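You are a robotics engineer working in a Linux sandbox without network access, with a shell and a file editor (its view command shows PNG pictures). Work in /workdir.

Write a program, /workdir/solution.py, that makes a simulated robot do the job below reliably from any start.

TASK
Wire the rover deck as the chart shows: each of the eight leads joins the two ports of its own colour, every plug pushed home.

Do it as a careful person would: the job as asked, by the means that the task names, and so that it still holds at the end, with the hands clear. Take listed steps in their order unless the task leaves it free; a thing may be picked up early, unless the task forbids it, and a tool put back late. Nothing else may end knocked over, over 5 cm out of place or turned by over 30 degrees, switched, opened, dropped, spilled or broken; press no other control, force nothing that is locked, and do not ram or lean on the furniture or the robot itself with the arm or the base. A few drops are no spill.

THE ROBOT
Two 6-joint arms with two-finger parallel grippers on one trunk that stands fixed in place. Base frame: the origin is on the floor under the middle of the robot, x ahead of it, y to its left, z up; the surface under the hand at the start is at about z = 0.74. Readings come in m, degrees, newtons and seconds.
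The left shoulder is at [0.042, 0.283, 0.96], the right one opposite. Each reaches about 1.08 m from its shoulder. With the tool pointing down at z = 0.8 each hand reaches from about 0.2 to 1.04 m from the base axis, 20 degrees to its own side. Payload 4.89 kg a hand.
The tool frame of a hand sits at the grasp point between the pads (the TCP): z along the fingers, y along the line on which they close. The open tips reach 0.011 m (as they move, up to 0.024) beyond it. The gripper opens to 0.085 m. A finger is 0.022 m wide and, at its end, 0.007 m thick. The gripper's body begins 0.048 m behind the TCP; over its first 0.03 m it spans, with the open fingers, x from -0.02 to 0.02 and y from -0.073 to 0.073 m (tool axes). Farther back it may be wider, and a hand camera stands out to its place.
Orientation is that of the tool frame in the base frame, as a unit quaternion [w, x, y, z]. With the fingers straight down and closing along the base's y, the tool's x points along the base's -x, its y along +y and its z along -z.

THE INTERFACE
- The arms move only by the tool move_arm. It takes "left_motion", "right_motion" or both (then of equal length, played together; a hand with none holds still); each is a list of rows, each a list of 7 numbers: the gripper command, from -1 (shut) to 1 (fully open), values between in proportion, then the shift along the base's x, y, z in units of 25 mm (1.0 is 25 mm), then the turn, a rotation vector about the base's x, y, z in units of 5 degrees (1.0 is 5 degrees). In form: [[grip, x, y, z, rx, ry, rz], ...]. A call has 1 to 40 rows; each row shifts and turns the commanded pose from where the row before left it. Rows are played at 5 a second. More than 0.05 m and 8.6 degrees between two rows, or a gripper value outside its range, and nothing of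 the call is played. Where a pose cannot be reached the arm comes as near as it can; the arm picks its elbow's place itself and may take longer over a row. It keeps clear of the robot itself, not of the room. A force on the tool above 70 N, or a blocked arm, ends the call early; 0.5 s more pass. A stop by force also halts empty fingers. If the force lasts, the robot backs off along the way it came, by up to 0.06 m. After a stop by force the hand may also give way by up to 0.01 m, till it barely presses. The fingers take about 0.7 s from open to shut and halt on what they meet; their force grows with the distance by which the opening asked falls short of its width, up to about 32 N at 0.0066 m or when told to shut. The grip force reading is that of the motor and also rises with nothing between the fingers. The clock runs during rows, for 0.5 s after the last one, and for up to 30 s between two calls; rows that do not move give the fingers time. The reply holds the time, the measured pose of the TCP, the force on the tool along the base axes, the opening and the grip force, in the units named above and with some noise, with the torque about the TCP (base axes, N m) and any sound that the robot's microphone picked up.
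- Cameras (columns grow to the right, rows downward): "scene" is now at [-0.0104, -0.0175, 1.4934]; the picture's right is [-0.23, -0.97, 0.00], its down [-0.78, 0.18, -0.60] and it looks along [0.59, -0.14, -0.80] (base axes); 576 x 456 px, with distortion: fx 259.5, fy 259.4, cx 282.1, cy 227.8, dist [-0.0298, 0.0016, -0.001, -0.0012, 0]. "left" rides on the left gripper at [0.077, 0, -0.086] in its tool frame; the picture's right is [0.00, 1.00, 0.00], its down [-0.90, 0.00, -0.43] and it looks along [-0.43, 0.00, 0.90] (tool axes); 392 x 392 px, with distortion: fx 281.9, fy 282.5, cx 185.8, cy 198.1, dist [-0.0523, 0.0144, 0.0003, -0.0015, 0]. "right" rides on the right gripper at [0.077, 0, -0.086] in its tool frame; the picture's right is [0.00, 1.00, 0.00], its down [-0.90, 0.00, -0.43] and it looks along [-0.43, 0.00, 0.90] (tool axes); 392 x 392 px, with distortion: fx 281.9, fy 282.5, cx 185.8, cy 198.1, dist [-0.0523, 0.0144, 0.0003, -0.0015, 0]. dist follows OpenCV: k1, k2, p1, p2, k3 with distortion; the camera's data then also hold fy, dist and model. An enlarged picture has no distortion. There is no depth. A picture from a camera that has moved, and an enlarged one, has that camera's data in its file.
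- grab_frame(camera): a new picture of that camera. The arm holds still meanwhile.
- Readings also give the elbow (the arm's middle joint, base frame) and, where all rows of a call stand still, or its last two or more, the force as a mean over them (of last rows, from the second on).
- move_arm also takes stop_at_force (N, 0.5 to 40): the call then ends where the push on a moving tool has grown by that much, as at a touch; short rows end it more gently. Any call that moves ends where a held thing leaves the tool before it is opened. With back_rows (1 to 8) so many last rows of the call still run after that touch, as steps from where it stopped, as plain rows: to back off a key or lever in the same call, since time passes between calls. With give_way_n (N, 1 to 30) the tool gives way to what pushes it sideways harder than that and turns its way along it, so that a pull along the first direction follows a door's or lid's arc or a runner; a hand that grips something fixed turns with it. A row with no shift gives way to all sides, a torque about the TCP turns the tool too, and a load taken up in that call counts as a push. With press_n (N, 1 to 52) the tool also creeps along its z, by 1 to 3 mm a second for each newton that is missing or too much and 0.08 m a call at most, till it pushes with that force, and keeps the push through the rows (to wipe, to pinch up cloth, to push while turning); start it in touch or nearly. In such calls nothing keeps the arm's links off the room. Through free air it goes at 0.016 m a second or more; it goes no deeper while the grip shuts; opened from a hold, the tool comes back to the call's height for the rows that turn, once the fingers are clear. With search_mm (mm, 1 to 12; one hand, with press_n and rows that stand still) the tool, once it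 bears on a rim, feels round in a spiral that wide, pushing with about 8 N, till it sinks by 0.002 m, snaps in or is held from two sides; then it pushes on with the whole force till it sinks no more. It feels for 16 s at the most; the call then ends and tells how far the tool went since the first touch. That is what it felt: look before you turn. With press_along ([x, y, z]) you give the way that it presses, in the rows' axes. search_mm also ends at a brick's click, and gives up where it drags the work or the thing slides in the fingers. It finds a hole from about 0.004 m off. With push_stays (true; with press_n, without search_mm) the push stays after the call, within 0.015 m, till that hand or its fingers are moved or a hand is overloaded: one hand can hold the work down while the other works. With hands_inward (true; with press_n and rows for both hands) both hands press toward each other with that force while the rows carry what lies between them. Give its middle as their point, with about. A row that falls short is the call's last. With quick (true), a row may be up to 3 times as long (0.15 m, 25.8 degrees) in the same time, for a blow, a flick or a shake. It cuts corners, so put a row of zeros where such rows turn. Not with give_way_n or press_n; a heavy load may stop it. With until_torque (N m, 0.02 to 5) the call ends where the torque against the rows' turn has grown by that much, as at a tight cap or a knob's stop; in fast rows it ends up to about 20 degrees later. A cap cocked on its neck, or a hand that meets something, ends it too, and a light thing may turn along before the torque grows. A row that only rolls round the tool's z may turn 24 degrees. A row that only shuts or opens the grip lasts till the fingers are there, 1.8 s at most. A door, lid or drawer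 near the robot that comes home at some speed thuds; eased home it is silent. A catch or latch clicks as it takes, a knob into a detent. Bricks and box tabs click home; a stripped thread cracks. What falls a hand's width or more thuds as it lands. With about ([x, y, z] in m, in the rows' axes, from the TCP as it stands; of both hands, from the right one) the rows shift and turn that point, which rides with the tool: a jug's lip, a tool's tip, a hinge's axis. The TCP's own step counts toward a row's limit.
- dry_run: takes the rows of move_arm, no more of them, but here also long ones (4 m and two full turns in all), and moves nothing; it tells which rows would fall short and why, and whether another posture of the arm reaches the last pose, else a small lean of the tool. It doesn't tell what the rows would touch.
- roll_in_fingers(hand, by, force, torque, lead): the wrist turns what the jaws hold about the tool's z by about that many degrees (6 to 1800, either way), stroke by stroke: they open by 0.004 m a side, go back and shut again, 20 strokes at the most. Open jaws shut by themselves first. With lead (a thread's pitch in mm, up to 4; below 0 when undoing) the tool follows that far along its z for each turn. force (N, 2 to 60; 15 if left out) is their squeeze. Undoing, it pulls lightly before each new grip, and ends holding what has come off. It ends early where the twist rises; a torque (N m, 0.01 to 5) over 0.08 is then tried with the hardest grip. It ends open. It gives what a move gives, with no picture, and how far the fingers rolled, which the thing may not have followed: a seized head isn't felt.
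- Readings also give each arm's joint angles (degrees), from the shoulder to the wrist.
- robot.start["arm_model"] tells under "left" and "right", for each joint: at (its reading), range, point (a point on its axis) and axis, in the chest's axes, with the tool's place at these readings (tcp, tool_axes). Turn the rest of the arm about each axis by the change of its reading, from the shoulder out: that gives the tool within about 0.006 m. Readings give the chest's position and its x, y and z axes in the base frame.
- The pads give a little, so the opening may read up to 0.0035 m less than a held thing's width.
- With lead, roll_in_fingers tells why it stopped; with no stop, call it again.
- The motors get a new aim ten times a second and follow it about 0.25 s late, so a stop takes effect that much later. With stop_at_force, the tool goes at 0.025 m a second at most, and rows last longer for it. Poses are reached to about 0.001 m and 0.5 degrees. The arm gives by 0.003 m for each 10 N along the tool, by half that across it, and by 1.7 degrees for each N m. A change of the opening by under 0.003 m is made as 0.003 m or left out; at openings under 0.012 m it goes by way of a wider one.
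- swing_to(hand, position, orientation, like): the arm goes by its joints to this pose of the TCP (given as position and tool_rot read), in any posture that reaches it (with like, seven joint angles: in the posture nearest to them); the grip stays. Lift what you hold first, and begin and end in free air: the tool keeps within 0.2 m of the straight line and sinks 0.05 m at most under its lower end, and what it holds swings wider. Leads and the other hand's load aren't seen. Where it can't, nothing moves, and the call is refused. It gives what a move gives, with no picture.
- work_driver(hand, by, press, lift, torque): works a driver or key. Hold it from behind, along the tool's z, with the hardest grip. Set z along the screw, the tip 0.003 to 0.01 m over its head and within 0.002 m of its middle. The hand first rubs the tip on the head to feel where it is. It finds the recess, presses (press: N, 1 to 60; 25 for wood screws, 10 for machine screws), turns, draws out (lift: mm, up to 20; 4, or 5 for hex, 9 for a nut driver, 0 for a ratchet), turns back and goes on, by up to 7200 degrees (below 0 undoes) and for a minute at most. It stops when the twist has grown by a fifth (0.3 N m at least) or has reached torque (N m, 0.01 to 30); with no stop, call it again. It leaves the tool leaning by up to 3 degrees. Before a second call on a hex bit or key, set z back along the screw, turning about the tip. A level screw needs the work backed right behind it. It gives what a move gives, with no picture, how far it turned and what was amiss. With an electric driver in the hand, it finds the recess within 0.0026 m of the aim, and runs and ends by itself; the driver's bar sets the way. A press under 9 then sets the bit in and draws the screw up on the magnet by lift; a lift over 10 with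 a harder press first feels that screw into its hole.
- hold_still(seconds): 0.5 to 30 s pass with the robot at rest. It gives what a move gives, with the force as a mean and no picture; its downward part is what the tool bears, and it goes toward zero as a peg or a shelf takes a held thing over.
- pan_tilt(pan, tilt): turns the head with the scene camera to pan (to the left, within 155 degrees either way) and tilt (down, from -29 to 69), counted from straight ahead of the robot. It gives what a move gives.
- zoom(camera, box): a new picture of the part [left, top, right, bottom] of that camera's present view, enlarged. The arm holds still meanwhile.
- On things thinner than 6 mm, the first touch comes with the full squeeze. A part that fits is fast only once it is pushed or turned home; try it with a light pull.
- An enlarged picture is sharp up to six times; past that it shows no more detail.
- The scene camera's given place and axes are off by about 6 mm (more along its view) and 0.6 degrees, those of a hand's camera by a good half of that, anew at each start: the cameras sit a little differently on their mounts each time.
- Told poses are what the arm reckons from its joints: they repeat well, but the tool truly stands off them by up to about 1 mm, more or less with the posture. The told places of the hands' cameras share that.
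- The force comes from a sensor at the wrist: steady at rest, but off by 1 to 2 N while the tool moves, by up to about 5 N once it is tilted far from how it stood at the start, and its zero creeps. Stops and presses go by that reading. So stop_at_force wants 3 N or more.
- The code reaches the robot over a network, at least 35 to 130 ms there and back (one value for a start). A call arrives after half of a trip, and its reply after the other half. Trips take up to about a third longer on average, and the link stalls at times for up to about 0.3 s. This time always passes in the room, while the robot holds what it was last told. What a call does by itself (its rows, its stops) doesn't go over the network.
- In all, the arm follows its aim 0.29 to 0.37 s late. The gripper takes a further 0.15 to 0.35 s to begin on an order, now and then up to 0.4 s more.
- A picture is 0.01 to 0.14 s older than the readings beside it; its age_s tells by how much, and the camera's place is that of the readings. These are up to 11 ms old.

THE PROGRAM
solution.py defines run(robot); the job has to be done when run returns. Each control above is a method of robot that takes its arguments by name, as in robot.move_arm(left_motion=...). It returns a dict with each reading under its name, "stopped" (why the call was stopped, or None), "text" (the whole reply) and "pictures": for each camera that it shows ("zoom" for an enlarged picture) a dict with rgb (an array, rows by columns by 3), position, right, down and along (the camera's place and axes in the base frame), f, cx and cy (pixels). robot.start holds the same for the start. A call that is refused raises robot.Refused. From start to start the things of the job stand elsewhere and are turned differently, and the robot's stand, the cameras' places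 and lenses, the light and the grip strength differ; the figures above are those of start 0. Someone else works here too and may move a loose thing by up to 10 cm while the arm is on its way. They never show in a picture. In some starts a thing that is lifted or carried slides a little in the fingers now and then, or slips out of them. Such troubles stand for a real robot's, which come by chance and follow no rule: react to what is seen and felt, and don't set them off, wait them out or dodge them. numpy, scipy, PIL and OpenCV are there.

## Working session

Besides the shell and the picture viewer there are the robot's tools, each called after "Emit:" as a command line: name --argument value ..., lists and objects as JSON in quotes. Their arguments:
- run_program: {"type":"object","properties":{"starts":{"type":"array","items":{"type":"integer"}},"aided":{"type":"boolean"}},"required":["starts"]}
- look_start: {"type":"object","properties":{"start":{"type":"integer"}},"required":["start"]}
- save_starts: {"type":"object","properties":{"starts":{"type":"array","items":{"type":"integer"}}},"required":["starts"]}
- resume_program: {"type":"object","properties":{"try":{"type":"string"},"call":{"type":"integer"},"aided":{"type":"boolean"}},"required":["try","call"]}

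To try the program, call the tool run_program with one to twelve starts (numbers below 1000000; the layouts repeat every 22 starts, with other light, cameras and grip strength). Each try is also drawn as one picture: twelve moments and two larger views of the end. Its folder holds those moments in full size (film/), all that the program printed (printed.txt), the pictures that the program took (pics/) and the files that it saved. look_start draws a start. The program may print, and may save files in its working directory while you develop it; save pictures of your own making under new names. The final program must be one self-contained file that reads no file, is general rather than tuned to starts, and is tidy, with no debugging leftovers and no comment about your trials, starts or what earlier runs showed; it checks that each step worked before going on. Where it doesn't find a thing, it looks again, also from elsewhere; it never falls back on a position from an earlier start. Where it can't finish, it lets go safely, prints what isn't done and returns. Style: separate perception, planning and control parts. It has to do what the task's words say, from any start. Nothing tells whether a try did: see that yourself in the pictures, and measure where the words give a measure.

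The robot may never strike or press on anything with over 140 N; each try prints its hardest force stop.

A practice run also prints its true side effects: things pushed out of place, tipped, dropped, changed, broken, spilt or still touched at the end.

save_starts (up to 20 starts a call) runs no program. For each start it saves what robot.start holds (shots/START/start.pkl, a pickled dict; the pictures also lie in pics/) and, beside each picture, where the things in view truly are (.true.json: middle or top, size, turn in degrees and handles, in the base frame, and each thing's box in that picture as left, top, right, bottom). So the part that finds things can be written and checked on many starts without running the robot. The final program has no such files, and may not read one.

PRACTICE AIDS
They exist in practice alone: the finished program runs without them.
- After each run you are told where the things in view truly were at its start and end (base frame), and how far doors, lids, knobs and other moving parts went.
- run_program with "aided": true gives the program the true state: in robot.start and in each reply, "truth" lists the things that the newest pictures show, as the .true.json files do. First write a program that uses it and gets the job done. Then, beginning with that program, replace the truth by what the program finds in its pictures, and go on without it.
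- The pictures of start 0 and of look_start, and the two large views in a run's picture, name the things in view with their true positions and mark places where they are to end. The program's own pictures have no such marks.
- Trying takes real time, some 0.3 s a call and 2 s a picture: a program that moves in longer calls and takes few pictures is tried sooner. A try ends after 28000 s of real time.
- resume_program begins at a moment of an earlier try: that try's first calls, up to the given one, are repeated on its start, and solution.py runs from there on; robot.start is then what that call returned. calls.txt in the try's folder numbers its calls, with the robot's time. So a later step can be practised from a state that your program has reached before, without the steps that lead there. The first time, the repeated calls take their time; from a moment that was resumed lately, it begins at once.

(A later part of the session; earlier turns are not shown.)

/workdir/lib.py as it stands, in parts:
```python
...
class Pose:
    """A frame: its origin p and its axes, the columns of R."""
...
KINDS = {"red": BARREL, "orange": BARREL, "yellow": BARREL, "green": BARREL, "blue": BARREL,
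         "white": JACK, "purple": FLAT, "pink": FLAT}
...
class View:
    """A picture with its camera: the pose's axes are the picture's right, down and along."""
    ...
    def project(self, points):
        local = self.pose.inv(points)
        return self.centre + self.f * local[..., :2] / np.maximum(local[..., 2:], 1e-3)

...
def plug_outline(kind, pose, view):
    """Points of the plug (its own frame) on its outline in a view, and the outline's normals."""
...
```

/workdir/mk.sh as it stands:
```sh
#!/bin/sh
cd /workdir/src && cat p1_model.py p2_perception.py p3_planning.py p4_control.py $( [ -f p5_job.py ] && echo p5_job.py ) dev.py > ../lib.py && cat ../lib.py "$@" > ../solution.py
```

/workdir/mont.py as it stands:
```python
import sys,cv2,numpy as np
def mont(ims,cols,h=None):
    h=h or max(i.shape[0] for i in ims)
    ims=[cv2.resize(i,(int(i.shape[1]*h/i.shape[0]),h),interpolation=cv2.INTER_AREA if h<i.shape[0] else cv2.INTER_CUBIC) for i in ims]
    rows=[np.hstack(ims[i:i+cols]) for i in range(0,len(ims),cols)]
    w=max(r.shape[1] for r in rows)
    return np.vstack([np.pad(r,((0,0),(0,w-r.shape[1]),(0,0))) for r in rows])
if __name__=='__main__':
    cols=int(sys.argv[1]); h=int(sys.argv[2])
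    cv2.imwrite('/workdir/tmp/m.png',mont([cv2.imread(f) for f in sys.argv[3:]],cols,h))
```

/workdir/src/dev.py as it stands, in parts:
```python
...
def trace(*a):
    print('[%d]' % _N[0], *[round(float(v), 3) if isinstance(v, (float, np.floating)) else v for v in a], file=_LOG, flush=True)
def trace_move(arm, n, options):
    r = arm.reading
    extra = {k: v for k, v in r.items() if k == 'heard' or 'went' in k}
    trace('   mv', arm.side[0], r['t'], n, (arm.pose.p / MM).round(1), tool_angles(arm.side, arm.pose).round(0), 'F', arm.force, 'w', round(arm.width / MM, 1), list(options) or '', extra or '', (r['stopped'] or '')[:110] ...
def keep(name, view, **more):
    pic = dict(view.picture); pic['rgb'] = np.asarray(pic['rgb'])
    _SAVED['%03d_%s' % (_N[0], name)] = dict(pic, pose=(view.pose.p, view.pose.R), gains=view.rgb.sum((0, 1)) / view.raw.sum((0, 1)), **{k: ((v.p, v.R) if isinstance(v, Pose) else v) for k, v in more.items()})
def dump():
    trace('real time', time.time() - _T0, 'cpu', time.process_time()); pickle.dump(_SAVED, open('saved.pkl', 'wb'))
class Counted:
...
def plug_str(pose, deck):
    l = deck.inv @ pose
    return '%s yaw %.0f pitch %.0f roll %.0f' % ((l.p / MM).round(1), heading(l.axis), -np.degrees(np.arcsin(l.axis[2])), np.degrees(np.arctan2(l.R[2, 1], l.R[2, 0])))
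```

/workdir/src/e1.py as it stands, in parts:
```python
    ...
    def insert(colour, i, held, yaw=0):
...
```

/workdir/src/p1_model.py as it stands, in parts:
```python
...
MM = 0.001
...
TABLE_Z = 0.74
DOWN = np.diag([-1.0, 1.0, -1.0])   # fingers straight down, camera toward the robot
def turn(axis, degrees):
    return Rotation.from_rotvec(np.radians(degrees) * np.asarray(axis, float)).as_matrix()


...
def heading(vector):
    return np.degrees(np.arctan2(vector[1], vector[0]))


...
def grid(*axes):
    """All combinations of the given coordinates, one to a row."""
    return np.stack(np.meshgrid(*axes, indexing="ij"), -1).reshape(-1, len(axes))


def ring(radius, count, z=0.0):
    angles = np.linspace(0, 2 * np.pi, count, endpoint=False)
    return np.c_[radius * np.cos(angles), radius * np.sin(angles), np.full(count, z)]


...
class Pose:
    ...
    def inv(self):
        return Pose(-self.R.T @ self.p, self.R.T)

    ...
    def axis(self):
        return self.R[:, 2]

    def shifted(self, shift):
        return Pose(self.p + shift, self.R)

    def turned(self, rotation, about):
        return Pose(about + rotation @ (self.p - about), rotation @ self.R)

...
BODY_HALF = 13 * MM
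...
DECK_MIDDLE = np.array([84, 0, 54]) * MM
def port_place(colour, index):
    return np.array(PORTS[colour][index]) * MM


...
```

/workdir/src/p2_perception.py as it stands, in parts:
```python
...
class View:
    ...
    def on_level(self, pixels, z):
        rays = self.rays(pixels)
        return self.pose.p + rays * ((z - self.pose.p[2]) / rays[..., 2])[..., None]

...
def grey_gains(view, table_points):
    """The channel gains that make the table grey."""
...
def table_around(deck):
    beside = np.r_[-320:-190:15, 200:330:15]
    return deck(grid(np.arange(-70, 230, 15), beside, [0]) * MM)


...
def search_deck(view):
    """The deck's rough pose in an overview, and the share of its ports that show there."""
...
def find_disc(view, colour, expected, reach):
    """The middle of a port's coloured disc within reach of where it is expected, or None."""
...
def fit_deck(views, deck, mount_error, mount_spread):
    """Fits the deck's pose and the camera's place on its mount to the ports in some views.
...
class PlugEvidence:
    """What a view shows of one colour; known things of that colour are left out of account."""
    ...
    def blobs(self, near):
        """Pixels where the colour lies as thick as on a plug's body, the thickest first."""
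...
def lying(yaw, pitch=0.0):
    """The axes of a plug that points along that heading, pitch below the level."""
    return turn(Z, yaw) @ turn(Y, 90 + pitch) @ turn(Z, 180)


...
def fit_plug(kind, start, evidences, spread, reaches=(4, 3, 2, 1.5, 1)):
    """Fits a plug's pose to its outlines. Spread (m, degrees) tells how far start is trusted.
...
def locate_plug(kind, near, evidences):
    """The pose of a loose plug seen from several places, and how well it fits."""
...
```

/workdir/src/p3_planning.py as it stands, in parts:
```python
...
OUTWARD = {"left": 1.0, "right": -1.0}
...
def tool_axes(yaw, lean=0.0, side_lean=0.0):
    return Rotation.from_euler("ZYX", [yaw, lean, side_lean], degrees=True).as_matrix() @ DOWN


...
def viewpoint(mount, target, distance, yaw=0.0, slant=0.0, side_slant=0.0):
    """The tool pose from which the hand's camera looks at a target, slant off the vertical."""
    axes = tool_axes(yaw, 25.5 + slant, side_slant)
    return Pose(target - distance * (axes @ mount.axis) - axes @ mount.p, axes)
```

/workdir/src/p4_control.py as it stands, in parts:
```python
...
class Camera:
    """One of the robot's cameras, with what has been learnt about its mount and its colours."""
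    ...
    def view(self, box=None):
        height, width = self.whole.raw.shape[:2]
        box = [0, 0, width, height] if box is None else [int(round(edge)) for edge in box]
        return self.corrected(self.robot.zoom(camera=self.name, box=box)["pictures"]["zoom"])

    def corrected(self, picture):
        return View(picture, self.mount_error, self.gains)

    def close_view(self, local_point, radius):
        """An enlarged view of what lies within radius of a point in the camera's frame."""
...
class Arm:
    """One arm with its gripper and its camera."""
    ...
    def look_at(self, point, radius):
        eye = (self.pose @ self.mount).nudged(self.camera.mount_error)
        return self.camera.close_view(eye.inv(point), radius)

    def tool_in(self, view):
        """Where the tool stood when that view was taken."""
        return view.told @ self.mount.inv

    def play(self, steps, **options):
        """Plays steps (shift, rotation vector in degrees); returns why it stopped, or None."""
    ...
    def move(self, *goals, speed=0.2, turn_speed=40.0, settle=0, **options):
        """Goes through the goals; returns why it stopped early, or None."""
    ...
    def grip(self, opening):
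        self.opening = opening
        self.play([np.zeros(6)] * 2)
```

```bash
cd /workdir; cat > show.py <<'EOF'
import sys,pickle,cv2,glob,re,os
os.chdir('/workdir/tmp'); sys.path.insert(0,'/workdir')
from mont import mont
from lib import *
def load(run): return pickle.load(open(glob.glob(f'/workdir/runs/{run}*/saved.pkl')[0],'rb'))
def mkview(e):
    v=View(e,gains=e['gains']); v.pose=Pose(*e['pose']); return v
def draw(n,e,plug=None):
    im=e['rgb'][...,::-1].copy()
    plug=plug or (Pose(*e['plug']) if e.get('plug') is not None else None)
    if plug is not None:
        v=mkview(e); pts,_=plug_outline(KINDS[e['colour']],plug,v)
        for u in v.project(plug(np.r_[pts,[KINDS[e['colour']].tip]])): cv2.circle(im,(int(u[0]*8),int(u[1]*8)),8,(255,255,0),-1,cv2.LINE_AA,3)
    cv2.putText(im,n,(5,22),0,0.75,(0,0,0),4); cv2.putText(im,n,(5,22),0,0.75,(0,255,255),2); return im
if __name__=='__main__':
    d=load(sys.argv[1]); pat=sys.argv[4] if len(sys.argv)>4 else ''
    lo,hi=(int(sys.argv[5]),int(sys.argv[6])) if len(sys.argv)>5 else (0,1e9)
    ims=[draw(n,d[n]) for n in d if re.search(pat,n) and lo<=int(n.split('_')[0])<=hi]
    cv2.imwrite('/workdir/tmp/m.png',mont(ims,int(sys.argv[2]),int(sys.argv[3])))
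EOF
cut -c1-190 runs/006*/log.txt; python3 show.py 006 6 290 '_[^c]'
```

```text
[2] [ 474. -132.  740.] 0.0 0.629
[7]    mv l 5.2 9 [ 399.9  499.6 1049.9] [ 0. -0. -0.] F [ 0.2 -0.5 -0.1] w 85.2   
[8]    mv r 7.1 6 [ 562.2 -162.4  996.1] [-0. 17. -0.] F [0.6 0.1 0.1] w 85.2   
[8] (np.float64(11.934722885377024), np.float64(-11.543255573899275), np.float64(0.5989341755978808)) [11.9, 19.5, 0.0, 85.9, 88.2, 86.6, 11.4]
[9] [ 76.77  -0.01 -85.58]
[10]    mv r 10.5 13 [ 549.2 -216.2  989.3] [80.  0.  0.] F [-0.3  0.  -0.2] w 85.2   
[10] (np.float64(8.084818001900219), np.float64(72.09771952446782), np.float64(0.495880741073745)) [8.1, 7.1, 0.0, 105.4, 112.1, 90.3, -72.1]
[11] [ 76.48   0.09 -85.33]
[12]    mv r 15.5 21 [ 562.7 -176.4  996.2] [-70.  21.  -0.] F [ 0.3  0.2 -0.7] w 85.2   
[12] (np.float64(3.205881054128346), np.float64(-72.07070212842295), np.float64(0.5195093093828846)) [3.3, 10.4, 0.0, 101.1, 105.2, 70.5, 72.1]
[13] [ 77.09   0.41 -85.37]
[14]    mv r 18.7 12 [ 469.1 -162.   976.2] [ 0. -9.  0.] F [ 0.2 -0.5 -0.2] w 85.2   
[14] (np.float64(17.55760312822861), np.float64(-17.229339129454132), np.float64(0.40863816774284917)) [17.6, -1.9, 0.0, 120.1, 127.2, 92.8, 17.2]
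[15] [ 76.4    0.42 -85.23]
[15] fit_deck [15, 16, 16, 15] 0.041 [-0.77  2.12  1.37] [-0.38 -0.09  0.02] [ 471.26 -124.75  740.18] -0.214
[16]    mv r 22.8 9 [ 399.7 -500.3 1050. ] [ 0. -0.  0.] F [-0.4 -0.5 -0.3] w 85.2   
[17]    mv l 27.1 18 [ 561.1 -102.   995.1] [ 0. 18.  0.] F [-0.6  0.6 -1.1] w 85.2   
[17] (np.float64(-32.36377468110067), np.float64(31.248944719401326), np.float64(0.7297755141237632)) [32.4, 40.9, 0.0, 53.4, 79.0, 80.9, 31.2]
[18] [ 76.88   0.21 -86.51]
[19]    mv l 30.5 13 [549.1 -46.8 988.4] [-80.   1.  -0.] F [-0.2 -0.4  0.4] w 85.2   
[19] (np.float64(-32.38468705078955), np.float64(-47.79677378578677), np.float64(0.6269895393883649)) [32.4, 26.4, 0.0, 79.9, 105.7, 90.3, -47.8]
[20] [ 76.88  -0.02 -86.02]
[21]    mv l 35.5 21 [562.4 -88.8 994.8] [70. 20. -0.] F [0.3 0.2 0. ] w 85.2   
[21] (np.float64(-27.670680489830126), np.float64(97.99014100024807), np.float64(0.6249454130039399)) [27.7, 27.6, 0.0, 80.2, 110.6, 69.9, 97.9]
[22] [ 77.14  -0.13 -86.59]
[23]    mv l 38.7 12 [ 470.1 -101.6  975.3] [  0. -10.   0.] F [ 0.5 -0.8  0.5] w 85.2   
[23] (np.float64(-42.65701266811972), np.float64(42.70968207539036), np.float64(0.5795779785219066)) [42.6, 22.8, 0.0, 89.7, 119.4, 96.7, 42.7]
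[24] [ 76.59   0.09 -86.55]
[24] fit_deck [14, 14, 16, 15] 0.055 [3.6  0.74 4.55] [ 0.13 -0.17 -0.02] [ 471.16 -125.03  740.98] -0.11
[25]    mv l 44.5 16 [ 399.2  499.8 1049.8] [-0. -0. -0.] F [ 0.2 -0.7  0.1] w 85.2   
[26]    mv l 47.8 13 [345.5  45.5 838.7] [ -0. -49.   0.] F [ 0.  -1.6  1.6] w 85.2   
[28]    mv l 50.4 9 [ 400.1  299.6 1049.8] [ 0.  0. -0.] F [-0.6 -0.5 -0.4] w 85.2   
[29]    mv l 53.8 13 [556.4 242.8 933.3] [-90. -50.   1.] F [ 0.4 -2.   0.7] w 85.2   
[31]    mv r 55.5 5 [ 461.4 -376.2  962.9] [ -0.  21. -13.] F [ 0.1 -0.2  0.5] w 85.2   
[33]    mv r 57.3 5 [ 461.8 -464.9  962.8] [ 0. 20. 12.] F [0.1 0.5 0. ] w 85.2   
[34] purple [ -20.7 -300.1    4.5] yaw 179 pitch 2 roll -1 1.0
[35]    mv r 59.4 5 [ 463.9 -424.5  815.4] [-1. 50. -0.] F [ 0.4  0.9 -0.3] w 30.0   
[36]    mv r 60.5 2 [ 464.6 -425.6  773.5] [-1. 50. -0.] F [0.8 1.  0.2] w 30.0   
[37]    mv r 63.3 11 [ 464.3 -425.5  763.8] [-1. 50.  0.] F [0.5 1.2 0.8] w 30.0 ['stop_at_force']  stopped in row 11 (right hand): the force on the tool changed by as much as was asked; the
[37] floor [ 0.04 -0.43 -1.43]
[38]    mv r 64.4 2 [ 464.4 -425.7  764.9] [-1. 50.  0.] F [0.5 0.7 0.1] w 30.0   
[39]    mv r 66.2 2 [ 464.4 -425.8  764.9] [-1. 50.  0.] F [ 0.2  0.7 -0.2] w 16.8   
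[39] held [-6.22  0.   24.56]
[40]    mv r 68.3 7 [ 464.  -424.9  885.6] [-1. 50.  0.] F [ 0.5  1.1 -0.3] w 16.8   
[41]    mv r 71.6 13 [ 558.7 -218.6  884.2] [ -0. -40.  -0.] F [-1.  -0.7 -0.4] w 16.8   
[42]    mv r 73.3 5 [ 558.3 -219.1  840.9] [  0. -40.  -0.] F [-0.7 -0.9 -0.8] w 16.8   
[43] in hand [0.27 0.37 0.91] [ 0.36 -3.74 -0.11] 0.695 disc [0.8  0.57 0.  ]
[43] shift [ 0.08  0.63 -6.72]
[44]    mv r 74.3 1 [ 558.5 -219.1  836. ] [  0. -40.  -0.] F [-0.7 -0.5 -0.8] w 16.8   
[45]    mv r 75.9 7 [ 558.6 -219.   832.8] [ -0. -40.  -0.] F [-0.6 -0.4  0.1] w 16.8 ['stop_at_force']  stopped in row 5 (right hand): the force on the tool changed by as much as was asked;
[46]    mv r 80.5 5 [ 557.2 -218.8  824.2] [ -1. -44.   0.] F [-0.9 -0.6  1.6] w 16.8 ['press_n', 'press_along', 'search_mm'] {'the right tool went since the first touch': [-0.0016, 0.0002, 
[46] gap [1.17 0.33 0.7 ]
[49]    mv r 81.9 3 [ 557.3 -218.8  824.3] [ -1. -44.   0.] F [-0.8 -0.4 -3.3] w 16.8   
[50]    mv r 83.2 3 [ 557.3 -218.8  824.6] [ -1. -43.   0.] F [-2.5  0.1 -9.7] w 16.8   
[51]    mv r 84.5 3 [ 557.4 -218.8  826.1] [ -1. -43.   0.] F [-3.2  0.  -9.6] w 16.8   
[52]    mv r 85.9 3 [ 557.  -218.7  831.9] [ -1. -44.   0.] F [-5.2 -0.6 -0.2] w 16.8  {'heard': 'pop'} 
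[53]    mv r 87.2 3 [ 556.9 -218.8  833.2] [ -1. -44.   0.] F [-4.5 -0.7 -0.7] w 16.8   
[54]    mv r 88.5 3 [ 557.3 -218.7  833.1] [ -1. -44.   0.] F [-1.8 -0.4  0.3] w 16.8   
[56]    mv r 90.1 1 [ 557.6 -218.7  852.6] [ -1. -44.   0.] F [-0.8 -0.5 -0.9] w 16.8 ['stop_at_force']  
[57]    mv r 91.2 2 [ 558.3 -219.7  884.3] [  0. -40.  -0.] F [-0.9 -0.3 -1.3] w 16.8   
[58]    mv r 93.0 5 [ 558.  -218.3  841. ] [  0. -40.  -0.] F [-0.8 -0.6 -0.7] w 16.8   
[59] in hand [0.33 0.33 0.82] [ 0.03 -2.73 -0.1 ] 0.679 disc [0.41 0.7  0.  ]
[59] shift [ 0.6  -0.34 -6.96]
[60]    mv r 94.0 1 [ 559.3 -218.7  835.9] [  0. -40.  -0.] F [-0.7 -0.7 -0.6] w 16.8   
[61]    mv r 95.6 7 [ 559.2 -218.5  832.4] [ -0. -40.  -0.] F [-0.4 -0.2 -0.2] w 16.8 ['stop_at_force']  stopped in row 5 (right hand): the force on the tool changed by as much as was asked;
[62]    mv r 104.8 5 [ 557.5 -221.3  824.2] [ -1. -44.   4.] F [-0.3  0.8  1.3] w 16.8 ['press_n', 'press_along', 'search_mm'] {'the right tool went since the first touch': [-0.0018, -0.0025
[62] gap [1.26 0.21 0.92]
[64]    mv r 106.4 2 [ 557.5 -221.4  824.2] [ -1. -44.   4.] F [-0.7 -0.3 -0.5] w 26.1   
[65]    mv r 108.2 5 [ 488.4 -227.   895.7] [ -1. -44.   4.] F [-0.4 -0.2 -1.1] w 26.1   
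[66]    mv r 110.7 9 [ 601.3 -325.6  993. ] [-0. 20.  0.] F [ 0.4  0.3 -0.1] w 26.1   
[67] [array([ 160.58, -196.36,    4.82]), array([172.6 , -66.04,   4.82]), array([133.77, -54.28,   4.82]), array([210.87, -92.86,   4.82])]
[68]    mv r 112.0 3 [ 642.3 -277.9  962.5] [ -0.  21. -12.] F [ 0.1 -0.2  1.1] w 26.1   
[70]    mv r 113.8 5 [ 642.9 -366.8  963.1] [ 0. 20. 12.] F [ 0.1  0.6 -0.5] w 26.1   
[71] purple [ 157.5 -197.5   18. ] yaw -129 pitch 46 roll 36 0.992
[71] (np.float64(-3.7433682864340057), np.float64(54.81996781205965), np.float64(0.46286844965964985))
[72]    mv r 116.3 7 [ 627.8 -322.4  915.4] [51. -0.  0.] F [-0.1 -0.3  0.4] w 28.8   
[73]    mv r 118.6 8 [ 628.3 -323.2  775.1] [51.  0. -0.] F [0.  0.  0.4] w 28.8   
[74]    mv r 119.9 2 [ 627.5 -323.7  766.9] [51. -0.  0.] F [-1.1 -0.6  3.8] w 28.8 ['stop_at_force']  
[75]    mv r 121.5 2 [ 629.  -324.1  767.4] [51. -0. -0.] F [ 2.2 -1.8  5.1] w 18.3   
[77]    mv r 126.8 23 [ 514.5 -270.3  864.3] [-90.   0.   0.] F [ 0.1 -0.1 -0.3] w 18.3   
[79]    mv r 128.5 4 [ 516.1 -269.7  806.2] [-90.   0.  -0.] F [ 0.2 -0.1 -0.1] w 18.3   
[80]    mv r 130.9 13 [ 516.5 -269.7  799.7] [-90.   0.  -0.] F [-0.1  0.   1. ] w 18.3 ['stop_at_force']  stopped in row 9 (right hand): the force on the tool changed by as much as was aske
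[80] plate [0.78 0.22 2.32]
[81]    mv r 131.8 1 [ 516.7 -269.6  801.8] [-90.   0.  -0.] F [-0.1  0.   0. ] w 18.3   
[82]    mv r 137.8 2 [ 516.7 -269.6  801.8] [-90.   0.  -0.] F [-0.2  0.   0.2] w 21.6   
[84]    mv r 140.4 9 [ 515.7 -284.1  802.7] [-90.  50.   1.] F [-1.   2.9  1.1] w 21.6   
[88]    mv r 142.5 2 [ 514.8 -284.7  801.7] [-89.  50.   1.] F [-0.2  1.4 -2.1] w 0.0   
[89]    mv r 144.4 6 [ 515.5 -284.8  901.5] [-91.  50.  -1.] F [-0.2  1.1 -2.5] w 0.0   
[90]    mv r 148.5 16 [ 638.8 -185.6  880.5] [  1. -40.  -0.] F [-0.9 -0.3 -0.4] w 0.0   
[91]    mv r 150.2 5 [ 638.4 -186.7  836.8] [  0. -40.  -0.] F [-0.9 -0.5 -0.3] w 0.0   
[92] in hand [-0.01  0.   -0.15] [ 0.01 -0.01 -0.  ] 0.099 disc [0.48 0.85 0.  ]
[92] shift [ 1.2   1.35 -7.63]
[93]    mv r 151.2 1 [ 640.1 -185.3  830.8] [  0. -40.  -0.] F [-0.7 -0.6 -0.6] w 0.0   
[94]    mv r 153.3 7 [ 639.7 -185.1  819.3] [  0. -40.  -0.] F [-1.3 -0.8 -0.3] w 0.0 ['stop_at_force']  
[95]    mv r 170.7 5 [ 641.8 -184.8  818.3] [ -0. -40.  -0.] F [-2.8  1.6  6.6] w 0.0 ['press_n', 'press_along', 'search_mm'] {'the right tool went since the first touch': [0.002, 0.0002, 0.
[95] gap [ 3.45  1.26 -1.39]
[98]    mv r 172.7 2 [ 641.8 -184.8  818.3] [ -0. -40.  -0.] F [-0.8 -0.5 -0.8] w 26.1   
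[99]    mv r 175.1 8 [ 552.5 -184.9  921.8] [  1. -40.   0.] F [-0.7 -0.7 -0.8] w 26.1   
[101]    mv r 177.4 8 [ 601.3 -225.6  991.9] [-0. 21. -0.] F [0.  0.6 0.2] w 26.1   
[102] real time 231.646 cpu 5.747
```

View /workdir/tmp/m.png

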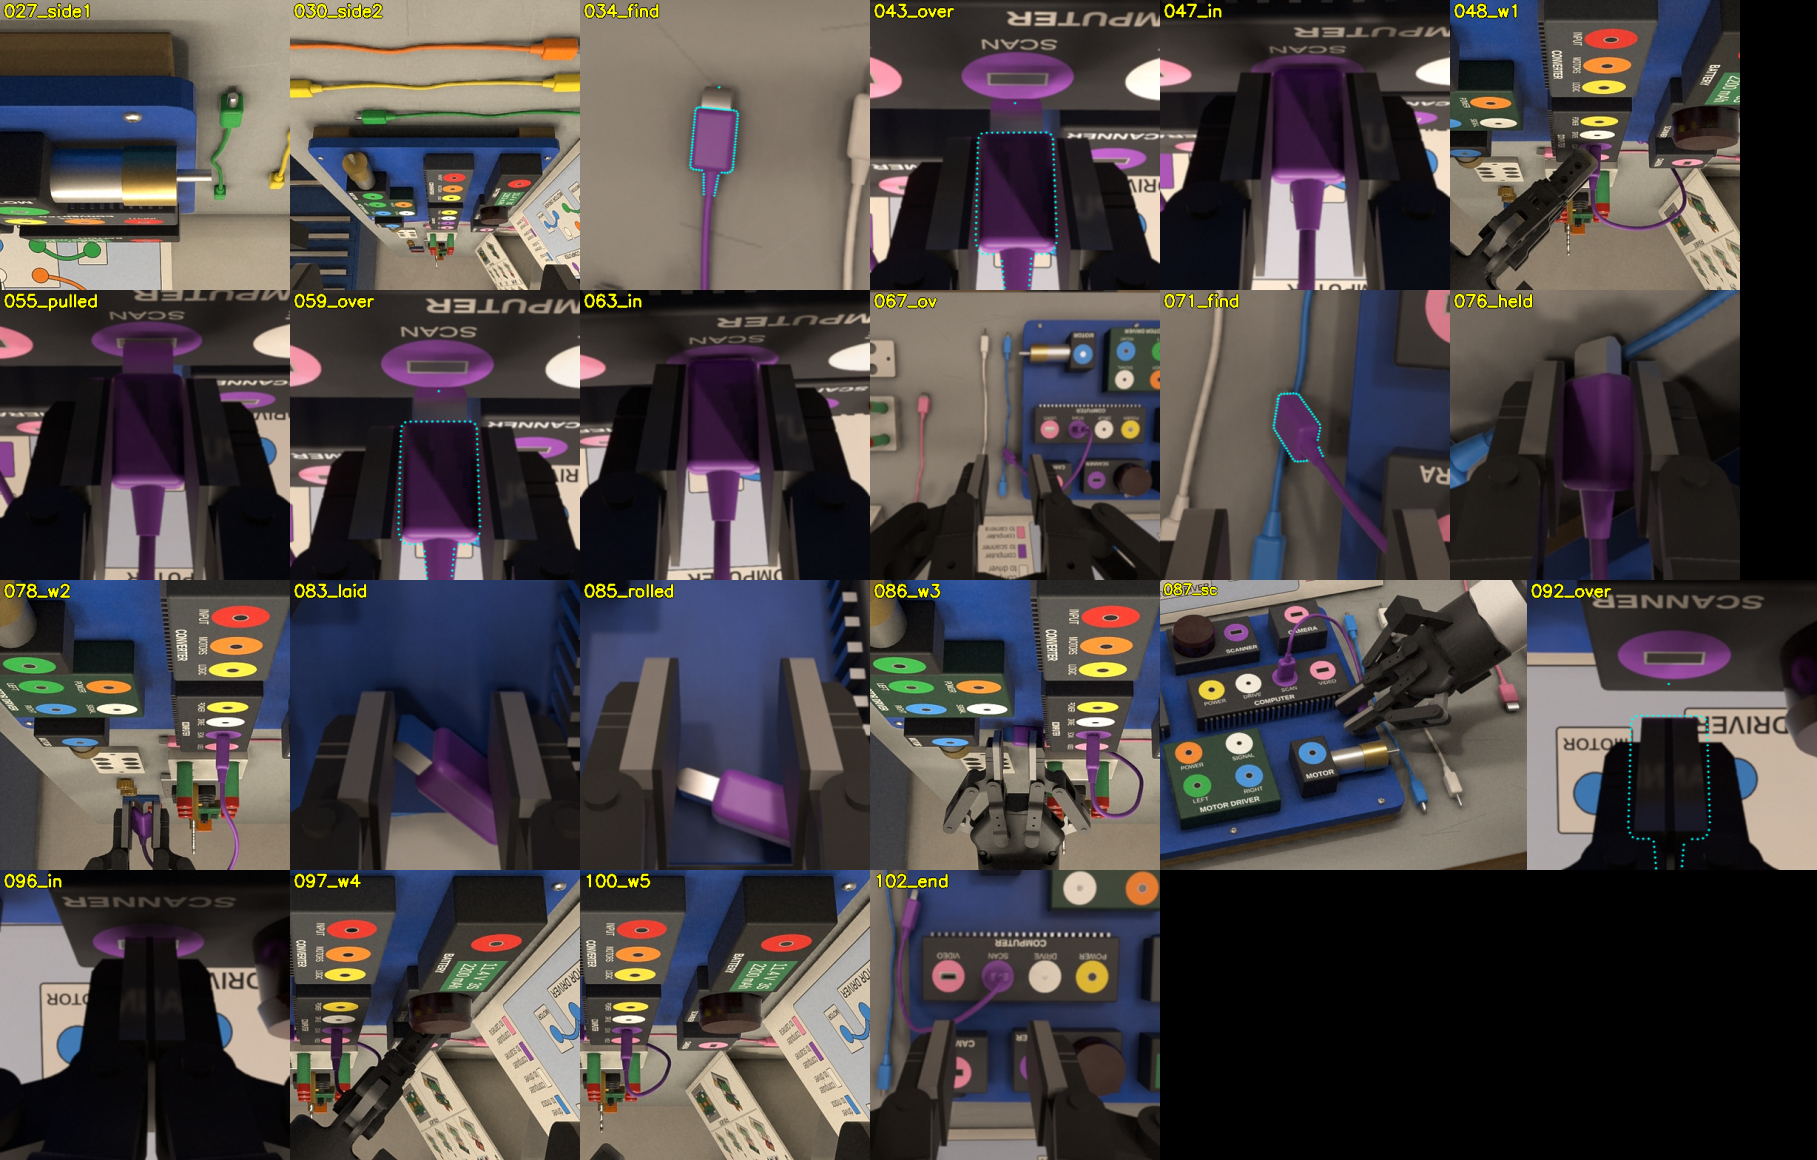

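```bash
cd /workdir/src && python3 - <<'EOF'
import re
s=open('dev.py').read()
s=s.replace("""extra = {k: v for k, v in r.items() if k == 'heard' or 'went' in k}""","""extra = [v for k, v in r.items() if k == 'heard' or 'went' in k]""")
s=s.replace("list(options) or '', extra or '', (r['stopped'] or '')[:110])","''.join(k[0] for k in options), extra or '', (r['stopped'] or '').replace('stopped in ', '').replace('the force on the tool changed by as much as was asked', 'FORCE').split('; the comm')[0][:110])")
open('dev.py','w').write(s)
EOF
cat > e2.py <<'EOF'
def run(robot):
    try: exp(Counted(robot))
    finally: dump()
def exp(robot):
    scene = Camera(robot, 'scene'); v = scene.view()
    scene.gains = grey_gains(v, grid(np.arange(.35,.8,.02), np.arange(-.5,.4,.02), [TABLE_Z])); v = scene.corrected(v.picture)
    deck, q = search_deck(v); trace(deck.p / MM, heading(deck.R[:, 0]), q)
    L, R = Arm(robot, 'left'), Arm(robot, 'right')
    L.move(Pose(np.array([0.4, 0.5, 1.05]), DOWN))
    for arm in (R, L):
        o = OUTWARD[arm.side]; views = []
        for yaw, slant in ((0, -30), (-75 * o, -15), (60 * o, -5)):
            arm.move(viewpoint(arm.mount, deck(DECK_MIDDLE + [0, 0.03 * o, 0]), 0.31, yaw, slant), settle=2)
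            views.append(arm.camera.view())
        arm.camera.gains = grey_gains(views[0], table_around(deck))
        arm.deck, arm.camera.mount_error = fit_deck([arm.camera.corrected(v.picture) for v in views], deck, np.zeros(6), 4 * MM)
        arm.move(Pose(np.array([0.4, 0.5 * o, 1.05]), DOWN))
    def find(colour, near):
        ev = []
        known = [deck(port_place(colour, i)) + ring(15 * MM, 16) for i in (0, 1)]
        for s in (-12, 12):
            arm.move(viewpoint(arm.mount, near, 0.33, 0, -5, s), settle=1)
            if s < 0:
                v = arm.camera.view(); keep('ov', v); P = v.on_level(PlugEvidence(v, colour, near, known).blobs(near), 0.746); trace([deck.inv(p).round(3) / MM for p in P])
                P = P[abs(deck.inv(P)[:, 1]) > 0.185]
                near = P[np.argmin(np.linalg.norm(P - near, axis=1))]
            ev.append(PlugEvidence(arm.look_at(near, 0.05), colour, near, known))
        pose, q = locate_plug(KINDS[colour], near, ev); trace(colour, plug_str(pose, deck), q)
        keep('find', ev[0].view, plug=pose, colour=colour)
        return pose
    def inhand(colour, held, name):
        v = arm.look_at(arm.pose(held.p), 0.033); tool = arm.tool_in(v)
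        pose, q = fit_plug(KINDS[colour], tool @ held, [PlugEvidence(v, colour, tool.p)], (4 * MM, 1 * MM, 4 * MM, 1, 20, 2), (5,4,3,2,1.5,1,1))
        keep(name, v, plug=pose, colour=colour); h = tool.inv @ pose
        trace(name, h.p / MM, 'a', np.degrees(np.arctan2(h.axis[0], h.axis[2])), q); return h
    def insert(colour, i, held, yaw=0):
        kind = KINDS[colour]; port = deck(port_place(colour, i))
        seat = Pose(port + BODY_HALF * Z, deck.R @ tool_axes(yaw)); T = seat @ held.inv
        arm.move(T.shifted(0.09 * Z - 0.04 * X), speed=0.1); arm.move(T.shifted((kind.pin_length + 0.008) * Z), speed=0.08, settle=2, stop_at_force=10)
        v = arm.look_at(port + 0.018 * Z, 0.033); tool = arm.tool_in(v)
        pose = tool @ held
        disc = find_disc(v, colour, port, 5 * MM); keep('over', v, plug=pose, colour=colour)
        keep('sc', scene.close_view(scene.whole.told.inv(port), 0.03))
        sh = disc - pose(kind.tip); trace('shift', sh / MM)
        arm.move(arm.pose.shifted(sh + 0.002 * Z), speed=0.03)
        arm.move(arm.pose.shifted(-(kind.pin_length + 0.01) * Z), speed=0.01, stop_at_force=18)
        trace('gap', ((arm.pose @ held)(BODY_HALF * Z) - port) / MM)
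        if 'heard' not in arm.reading:
            arm.move(arm.pose.shifted(0.004 * Z))
            arm.play([np.zeros(6)] * 5, press_n=24, press_along=[0, 0, -1], search_mm=4)
            trace('gap', ((arm.pose @ held)(BODY_HALF * Z) - port) / MM)
        inhand(colour, held, 'in')
        arm.grip(kind.width + 0.009); arm.move(arm.pose.shifted(-0.02 * arm.pose.axis), arm.pose.shifted(-0.03 * arm.pose.axis + 0.13 * Z), speed=0.1)
    for arm, colour, near, squeeze, i, yaw in ((L, 'yellow', [0.321, 0.326], 3, 0, -50), (L, 'orange', [0.311, 0.366], 99, 1, -50), (R, 'purple', [0.3, -0.21], 0, 0, 180), (R, 'white', [0.42, -0.17], 2, 1, 60)):
        deck = arm.deck; kind = KINDS[colour]; o = OUTWARD[arm.side]
        plug = find(colour, np.r_[near, 0.746]); plug = Pose(np.r_[plug.p[:2], deck.p[2] + kind.thickness / 2], lying(heading(plug.axis)))
        arm.opening = kind.width + 0.012
        if squeeze == 0:
            Rt = tool_axes(heading(plug.axis) - 180, 50); c = plug.p - 3.5 * MM * plug.axis; c[2] = deck.p[2] + 1.2 * MM; T = Pose(c - Rt @ [-0.011, 0, 0.024], Rt)
        else:
            T = Pose(np.r_[(plug.p - 1.5 * MM * plug.axis)[:2], deck.p[2] + 0.0252], tool_axes(heading(plug.axis) - 180))
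        arm.move(T.shifted(0.05 * Z), T.shifted(0.01 * Z), speed=0.15); arm.move(T, stop_at_force=5, settle=1); arm.grip(max(0, kind.width - squeeze * MM) if squeeze else 0)
        trace('grip', arm.reading[arm.side + '_grip_force'])
        held = arm.pose.inv @ plug; trace('held', held.p / MM)
        arm.move(T.shifted(0.1 * Z), speed=0.1)
        if squeeze:
            inhand(colour, held, 'held')
            Rt = deck.R @ tool_axes(-90 * o, 25); edge = deck([0.042, 0.175 * o, 0.032])
            at = lambda x, z: Pose(edge - Rt @ [x * MM, 0, z * MM], Rt)
            arm.move(at(-14, 80), at(-14, 28), speed=0.1, settle=1); keep('sc', scene.close_view(scene.whole.told.inv(edge), 0.03))
            for z in (18, 12, 6, 0, -4):
                if arm.move(at(-14, z), speed=0.015, stop_at_force=30): break
            keep('sc', scene.close_view(scene.whole.told.inv(edge), 0.03))
            arm.move(at(-24, 0), at(-24, 0).shifted(0.09 * Z), speed=0.08)
            held = held.turned(turn(Y, -52), np.array([3, 0, 19.2]) * MM); trace('guess', held.p / MM)
            held = inhand(colour, held, 'pivoted')
        insert(colour, i, held, yaw)
        if colour == 'orange': arm.move(Pose(np.array([0.4, 0.5 * o, 1.05]), DOWN))
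EOF
cd ..; ./mk.sh e2.py
```

```text
(no output)
```

Emit:
run_program --starts '[8]' --aided true

```text
start 8: the program crashed; ended at 132 s after 76 calls; force stops 0; side effects: none; picture: runs/007_start8/film.png
truly, at the start (base frame, m): red lead middle [0.416, 0.423, 0.743]; red plug middle [0.293, 0.426, 0.746], turned -90.0 degrees; red plug middle [0.54, 0.425, 0.746], turned -90.0 degrees; orange lead middle [0.434, 0.361, 0.743]; orange plug middle [0.311, 0.366, 0.746], turned -91.0 degrees; orange plug middle [0.558, 0.36, 0.746], turned -91.0 degrees; yellow lead middle [0.445, 0.324, 0.743]; yellow plug middle [0.321, 0.326, 0.746], turned -90.0 degrees; yellow plug middle [0.569, 0.325, 0.746], turned -90.0 degrees; green lead middle [0.447, 0.287, 0.743]; green plug middle [0.323, 0.294, 0.746], turned -92.0 degrees; green plug middle [0.57, 0.286, 0.746], turned -92.0 degrees; blue lead middle [0.445, -0.119, 0.743]; blue plug middle [0.321, -0.12, 0.746], turned -91.0 degrees; blue plug middle [0.569, -0.123, 0.746], turned -91.0 degrees; white lead middle [0.552, -0.16, 0.743]
truly, at the end (base frame, m): red lead middle [0.416, 0.423, 0.743]; red plug middle [0.54, 0.425, 0.746], turned -90.0 degrees; orange lead middle [0.445, 0.179, 0.813]; orange plug middle [0.462, 0.123, 0.801], turned 78.0 degrees; orange plug middle [0.443, 0.27, 0.757], turned 2.0 degrees; yellow lead middle [0.445, 0.323, 0.743]; yellow plug middle [0.321, 0.326, 0.746], turned -90.0 degrees; yellow plug middle [0.569, 0.325, 0.746], turned -90.0 degrees; green lead middle [0.446, 0.292, 0.743]; green plug middle [0.322, 0.294, 0.746], turned -85.0 degrees; green plug middle [0.57, 0.286, 0.746], turned -94.0 degrees; blue lead middle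 [0.445, -0.119, 0.743]; blue plug middle [0.321, -0.12, 0.746], turned -91.0 degrees; blue plug middle [0.569, -0.123, 0.746], turned -91.0 degrees; white lead middle [0.552, -0.16, 0.743]; white plug middle [0.426, -0.156, 0.746], turned -93.0 degrees
Traceback (most recent call last):
  File "solution.py", line 631, in run
    try: exp(Counted(robot))
         ~~~^^^^^^^^^^^^^^^^
  File "solution.py", line 706, in exp
    insert(colour, i, held, yaw)
    ~~~~~~^^^^^^^^^^^^^^^^^^^^^^
  File "solution.py", line 673, in insert
    sh = disc - pose(kind.tip); trace('shift', sh / MM)
         ~~~~~^~~~~~~~~~~~~~~~
TypeError: unsupported operand type(s) for -: 'NoneType' and 'float'
```

```bash
cd /workdir; cut -c1-170 runs/007*/log.txt | grep -v 'w [0-9.]* *$'; python3 show.py 007 7 250 '_(find|held|sc|piv|over|in)'
```

```text
[2] [374.  72. 740.] 0.0 0.673
[13] fit_deck [15, 16, 16] 0.056 [-2.77  0.41 -0.42] [-0.14  0.15  0.51] [370.95  75.54 740.15] -0.001
[20] fit_deck [11, 9, 8] 0.051 [-1.77  0.69  0.39] [-0.35 -0.05  0.01] [371.32  75.18 741.95] 0.115
[23] [array([201., 285.,   4.]), array([189., 251.,   4.]), array([-48., 291.,   4.])]
[26] yellow [-42.5 288.9   1.3] yaw -16 pitch 6 roll -1 0.438
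[28]    mv l 46.2 2 [326.9 364.1 770.4] [164.   0.  -0.] F [0.4 0.  0. ] w 24.1 s  
[29] grip 8.5
[29] held [ 1.22 -0.16 22.45]
[31] held [ 1.22 -0.16 22.45] a 89.918 0.0
[34]    mv l 60.0 4 [412.6 255.3 796.9] [-90.  25.   0.] F [2.3 2.1 7. ] w 11.9 s  
[35]    mv l 61.3 3 [413.1 259.1 789.3] [-90.  25.  -0.] F [1.3 3.7 4.5] w 11.9 s  
[36]    mv l 62.5 2 [412.8 259.8 785. ] [-90.  25.  -0.] F [1.1 3.3 3.5] w 11.9 s  
[37]    mv l 63.8 3 [412.9 263.1 780.2] [-90.  25.  -0.] F [0.5 1.4 2.8] w 11.9 s  
[38]    mv l 65.0 2 [413.3 264.1 778.1] [-90.  25.   0.] F [3.9 0.7 8.1] w 11.9 s  
[40] guess [-0.66 -0.16 19.8 ]
[41] pivoted [-0.66 -0.16 19.8 ] a 37.918 0.0
[43]    mv l 74.9 8 [470.7 145.6 841.1] [-50. -38.   0.] F [-1.5 -1.5  0.3] w 11.9 s  
[45] shift [ 0.19  0.53 -8.18]
[47]    mv l 79.0 10 [470.1 145.9 820.4] [-50. -38.   0.] F [-2.1 -1.2 12.8] w 11.9 s  
[47] gap [-0.85  0.52 -3.64]
[49]    mv l 97.0 5 [470.4 146.  820.4] [-51. -39.   1.] F [ 1.4 -3.2  8.4] w 11.9 pps [[0.0001, 0.0001, -0.0001]] 
[49] gap [-0.62  0.52 -3.63]
[50] in [ 0.24 -0.87 18.77] a 45.855 0.216
[54] [array([ 81., 173.,   4.]), array([ 74., 199.,   4.]), array([-65., 445.,   4.])]
[57] orange [-70.7 447.3   5.3] yaw 109 pitch 61 roll 28 0.297
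[59]    mv l 110.5 3 [299.9 520.8 807.3] [-71.   0.   0.] F [ 0.1 -0.8 -0.4] w 24.1 s  
[60] grip 17.5
[60] held [ 1.43  0.11 59.35]
[62] held [ 2.94  0.22 60.81] a 95.661 0.046
[65]    mv l 120.2 4 [412.7 254.7 795.7] [-90.  25.  -0.] F [ 1.6  1.1 -0.1] w 0.0 s  
[66]    mv l 121.3 2 [413.4 258.4 790.9] [-90.  25.  -0.] F [1.5 1.  0. ] w 0.0 s  
[67]    mv l 122.5 2 [413.2 260.2 784.9] [-90.  25.  -0.] F [1.2 1.2 0.1] w 0.0 s  
[68]    mv l 123.9 2 [413.  262.7 780.1] [-90.  25.  -0.] F [0.7 1.  0.2] w 0.0 s  
[69]    mv l 125.0 2 [412.9 264.9 777. ] [-90.  25.   0.] F [0.8 1.1 0.2] w 0.0 s  
[71] guess [-29.61   0.11  42.68]
[72] pivoted [-29.61   0.11  42.68] a 37.867 0.0
[74]    mv l 131.4 8 [336.7 139.1 906.6] [-50. -38.  -0.] F [-1.2 -0.8  0.4] w 0.0 s  
[76] real time 161.167 cpu 4.368
```

View /workdir/tmp/m.png

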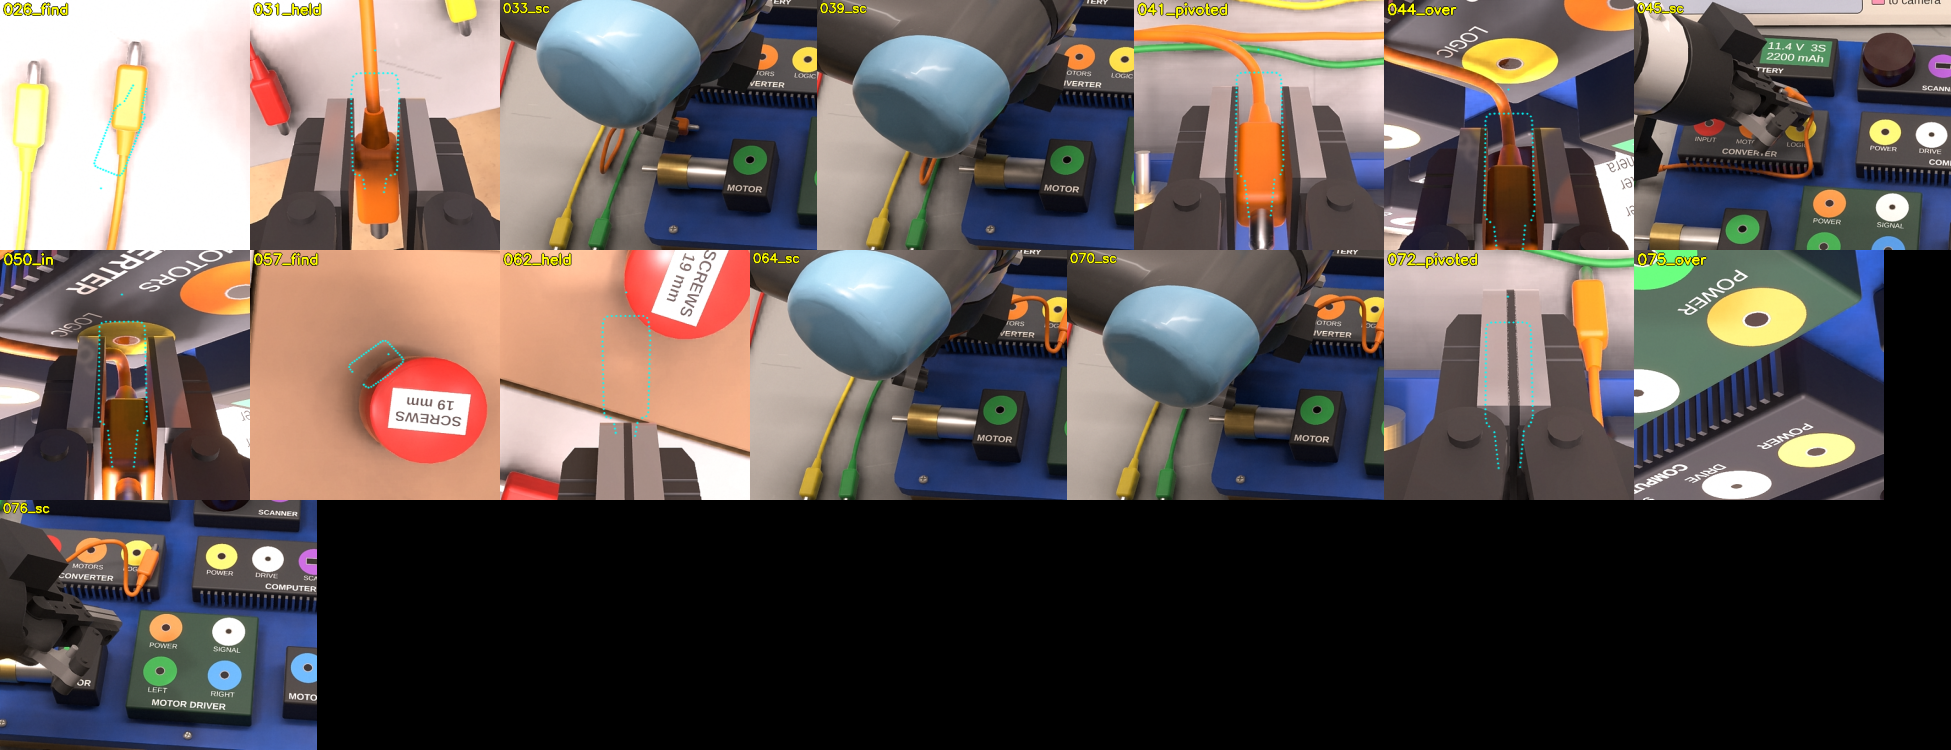

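```bash
cd /workdir/src && cat > e3.py <<'EOF'
def run(robot):
    try: exp(Counted(robot))
    finally: dump()
def exp(robot):
    L = Arm(robot, 'left'); keep('start', View(robot.start['pictures']['left'])); keep('g0', L.camera.whole)
    def g(n): v = View(robot.grab_frame(camera='left')['pictures']['left']); keep(n, v); trace(n, v.raw.mean(), np.median(v.raw))
    def z(n, box=None): v = L.camera.view(box); keep(n, v); trace(n, v.raw.mean(), np.median(v.raw))
    L.move(viewpoint(L.mount, np.array([0.36, 0.33, 0.74]), 0.3), settle=1)
    B = [150, 100, 250, 200]
    z('z1'); z('zs', B); z('zs', B); robot.hold_still(seconds=5); z('zs', B); g('g1'); z('zs', B); g('g2'); z('zs', B)
    L.move(viewpoint(L.mount, np.array([0.45, 0.6, 0.74]), 0.25), settle=1); z('z2'); g('g3'); z('z3')
    L.move(viewpoint(L.mount, np.array([0.36, 0.33, 0.74]), 0.3), settle=1); z('zs', B)
    L.move(viewpoint(L.mount, np.array([0.36, 0.33, 0.74]), 0.3, 0, -30), settle=1); z('zt', B)
EOF
cd ..; ./mk.sh e3.py
```

```text
(no output)
```

Emit:
run_program --starts '[8]' --aided true

```text
start 8: the program ran to its end; ended at 18 s after 20 calls; force stops 0; side effects: none; picture: runs/008_start8/film.png
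truly, at the start (base frame, m): red lead middle [0.416, 0.423, 0.743]; red plug middle [0.293, 0.426, 0.746], turned -90.0 degrees; red plug middle [0.54, 0.425, 0.746], turned -90.0 degrees; orange lead middle [0.434, 0.361, 0.743]; orange plug middle [0.311, 0.366, 0.746], turned -91.0 degrees; orange plug middle [0.558, 0.36, 0.746], turned -91.0 degrees; yellow lead middle [0.445, 0.324, 0.743]; yellow plug middle [0.321, 0.326, 0.746], turned -90.0 degrees; yellow plug middle [0.569, 0.325, 0.746], turned -90.0 degrees; green lead middle [0.447, 0.287, 0.743]; green plug middle [0.323, 0.294, 0.746], turned -92.0 degrees; green plug middle [0.57, 0.286, 0.746], turned -92.0 degrees; blue lead middle [0.445, -0.119, 0.743]; blue plug middle [0.321, -0.12, 0.746], turned -91.0 degrees; blue plug middle [0.569, -0.123, 0.746], turned -91.0 degrees; white lead middle [0.552, -0.16, 0.743]
truly, at the end (base frame, m): red lead middle [0.416, 0.423, 0.743]; red plug middle [0.293, 0.426, 0.746], turned -90.0 degrees; red plug middle [0.54, 0.425, 0.746], turned -90.0 degrees; orange lead middle [0.434, 0.361, 0.743]; orange plug middle [0.311, 0.366, 0.746], turned -91.0 degrees; orange plug middle [0.558, 0.36, 0.746], turned -91.0 degrees; yellow lead middle [0.445, 0.324, 0.743]; yellow plug middle [0.321, 0.326, 0.746], turned -90.0 degrees; yellow plug middle [0.569, 0.325, 0.746], turned -90.0 degrees; green lead middle [0.447, 0.287, 0.743]; green plug middle [0.323, 0.294, 0.746], turned -92.0 degrees; green plug middle [0.57, 0.286, 0.746], turned -92.0 degrees; blue lead middle [0.445, -0.119, 0.743]; blue plug middle [0.321, -0.12, 0.746], turned -91.0 degrees; blue plug middle [0.569, -0.123, 0.746], turned -91.0 degrees; white lead middle [0.552, -0.16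, 0.743]
```

```bash
cd /workdir && cut -c1-170 runs/008*/log.txt | grep -v 'w [0-9.]* *$'; python3 show.py 008 8 180
```

```text
[4] z1 0.59 0.647
[5] zs 0.836 0.851
[6] zs 0.805 0.816
[8] zs 0.825 0.839
[9] g1 0.609 0.675
[10] zs 0.801 0.812
[11] g2 0.598 0.659
[12] zs 0.8 0.812
[14] z2 0.717 0.776
[15] g3 0.702 0.745
[16] z3 0.716 0.776
[18] zs 0.778 0.784
[20] zt 0.864 0.91
[20] real time 16.797 cpu 0.588
```

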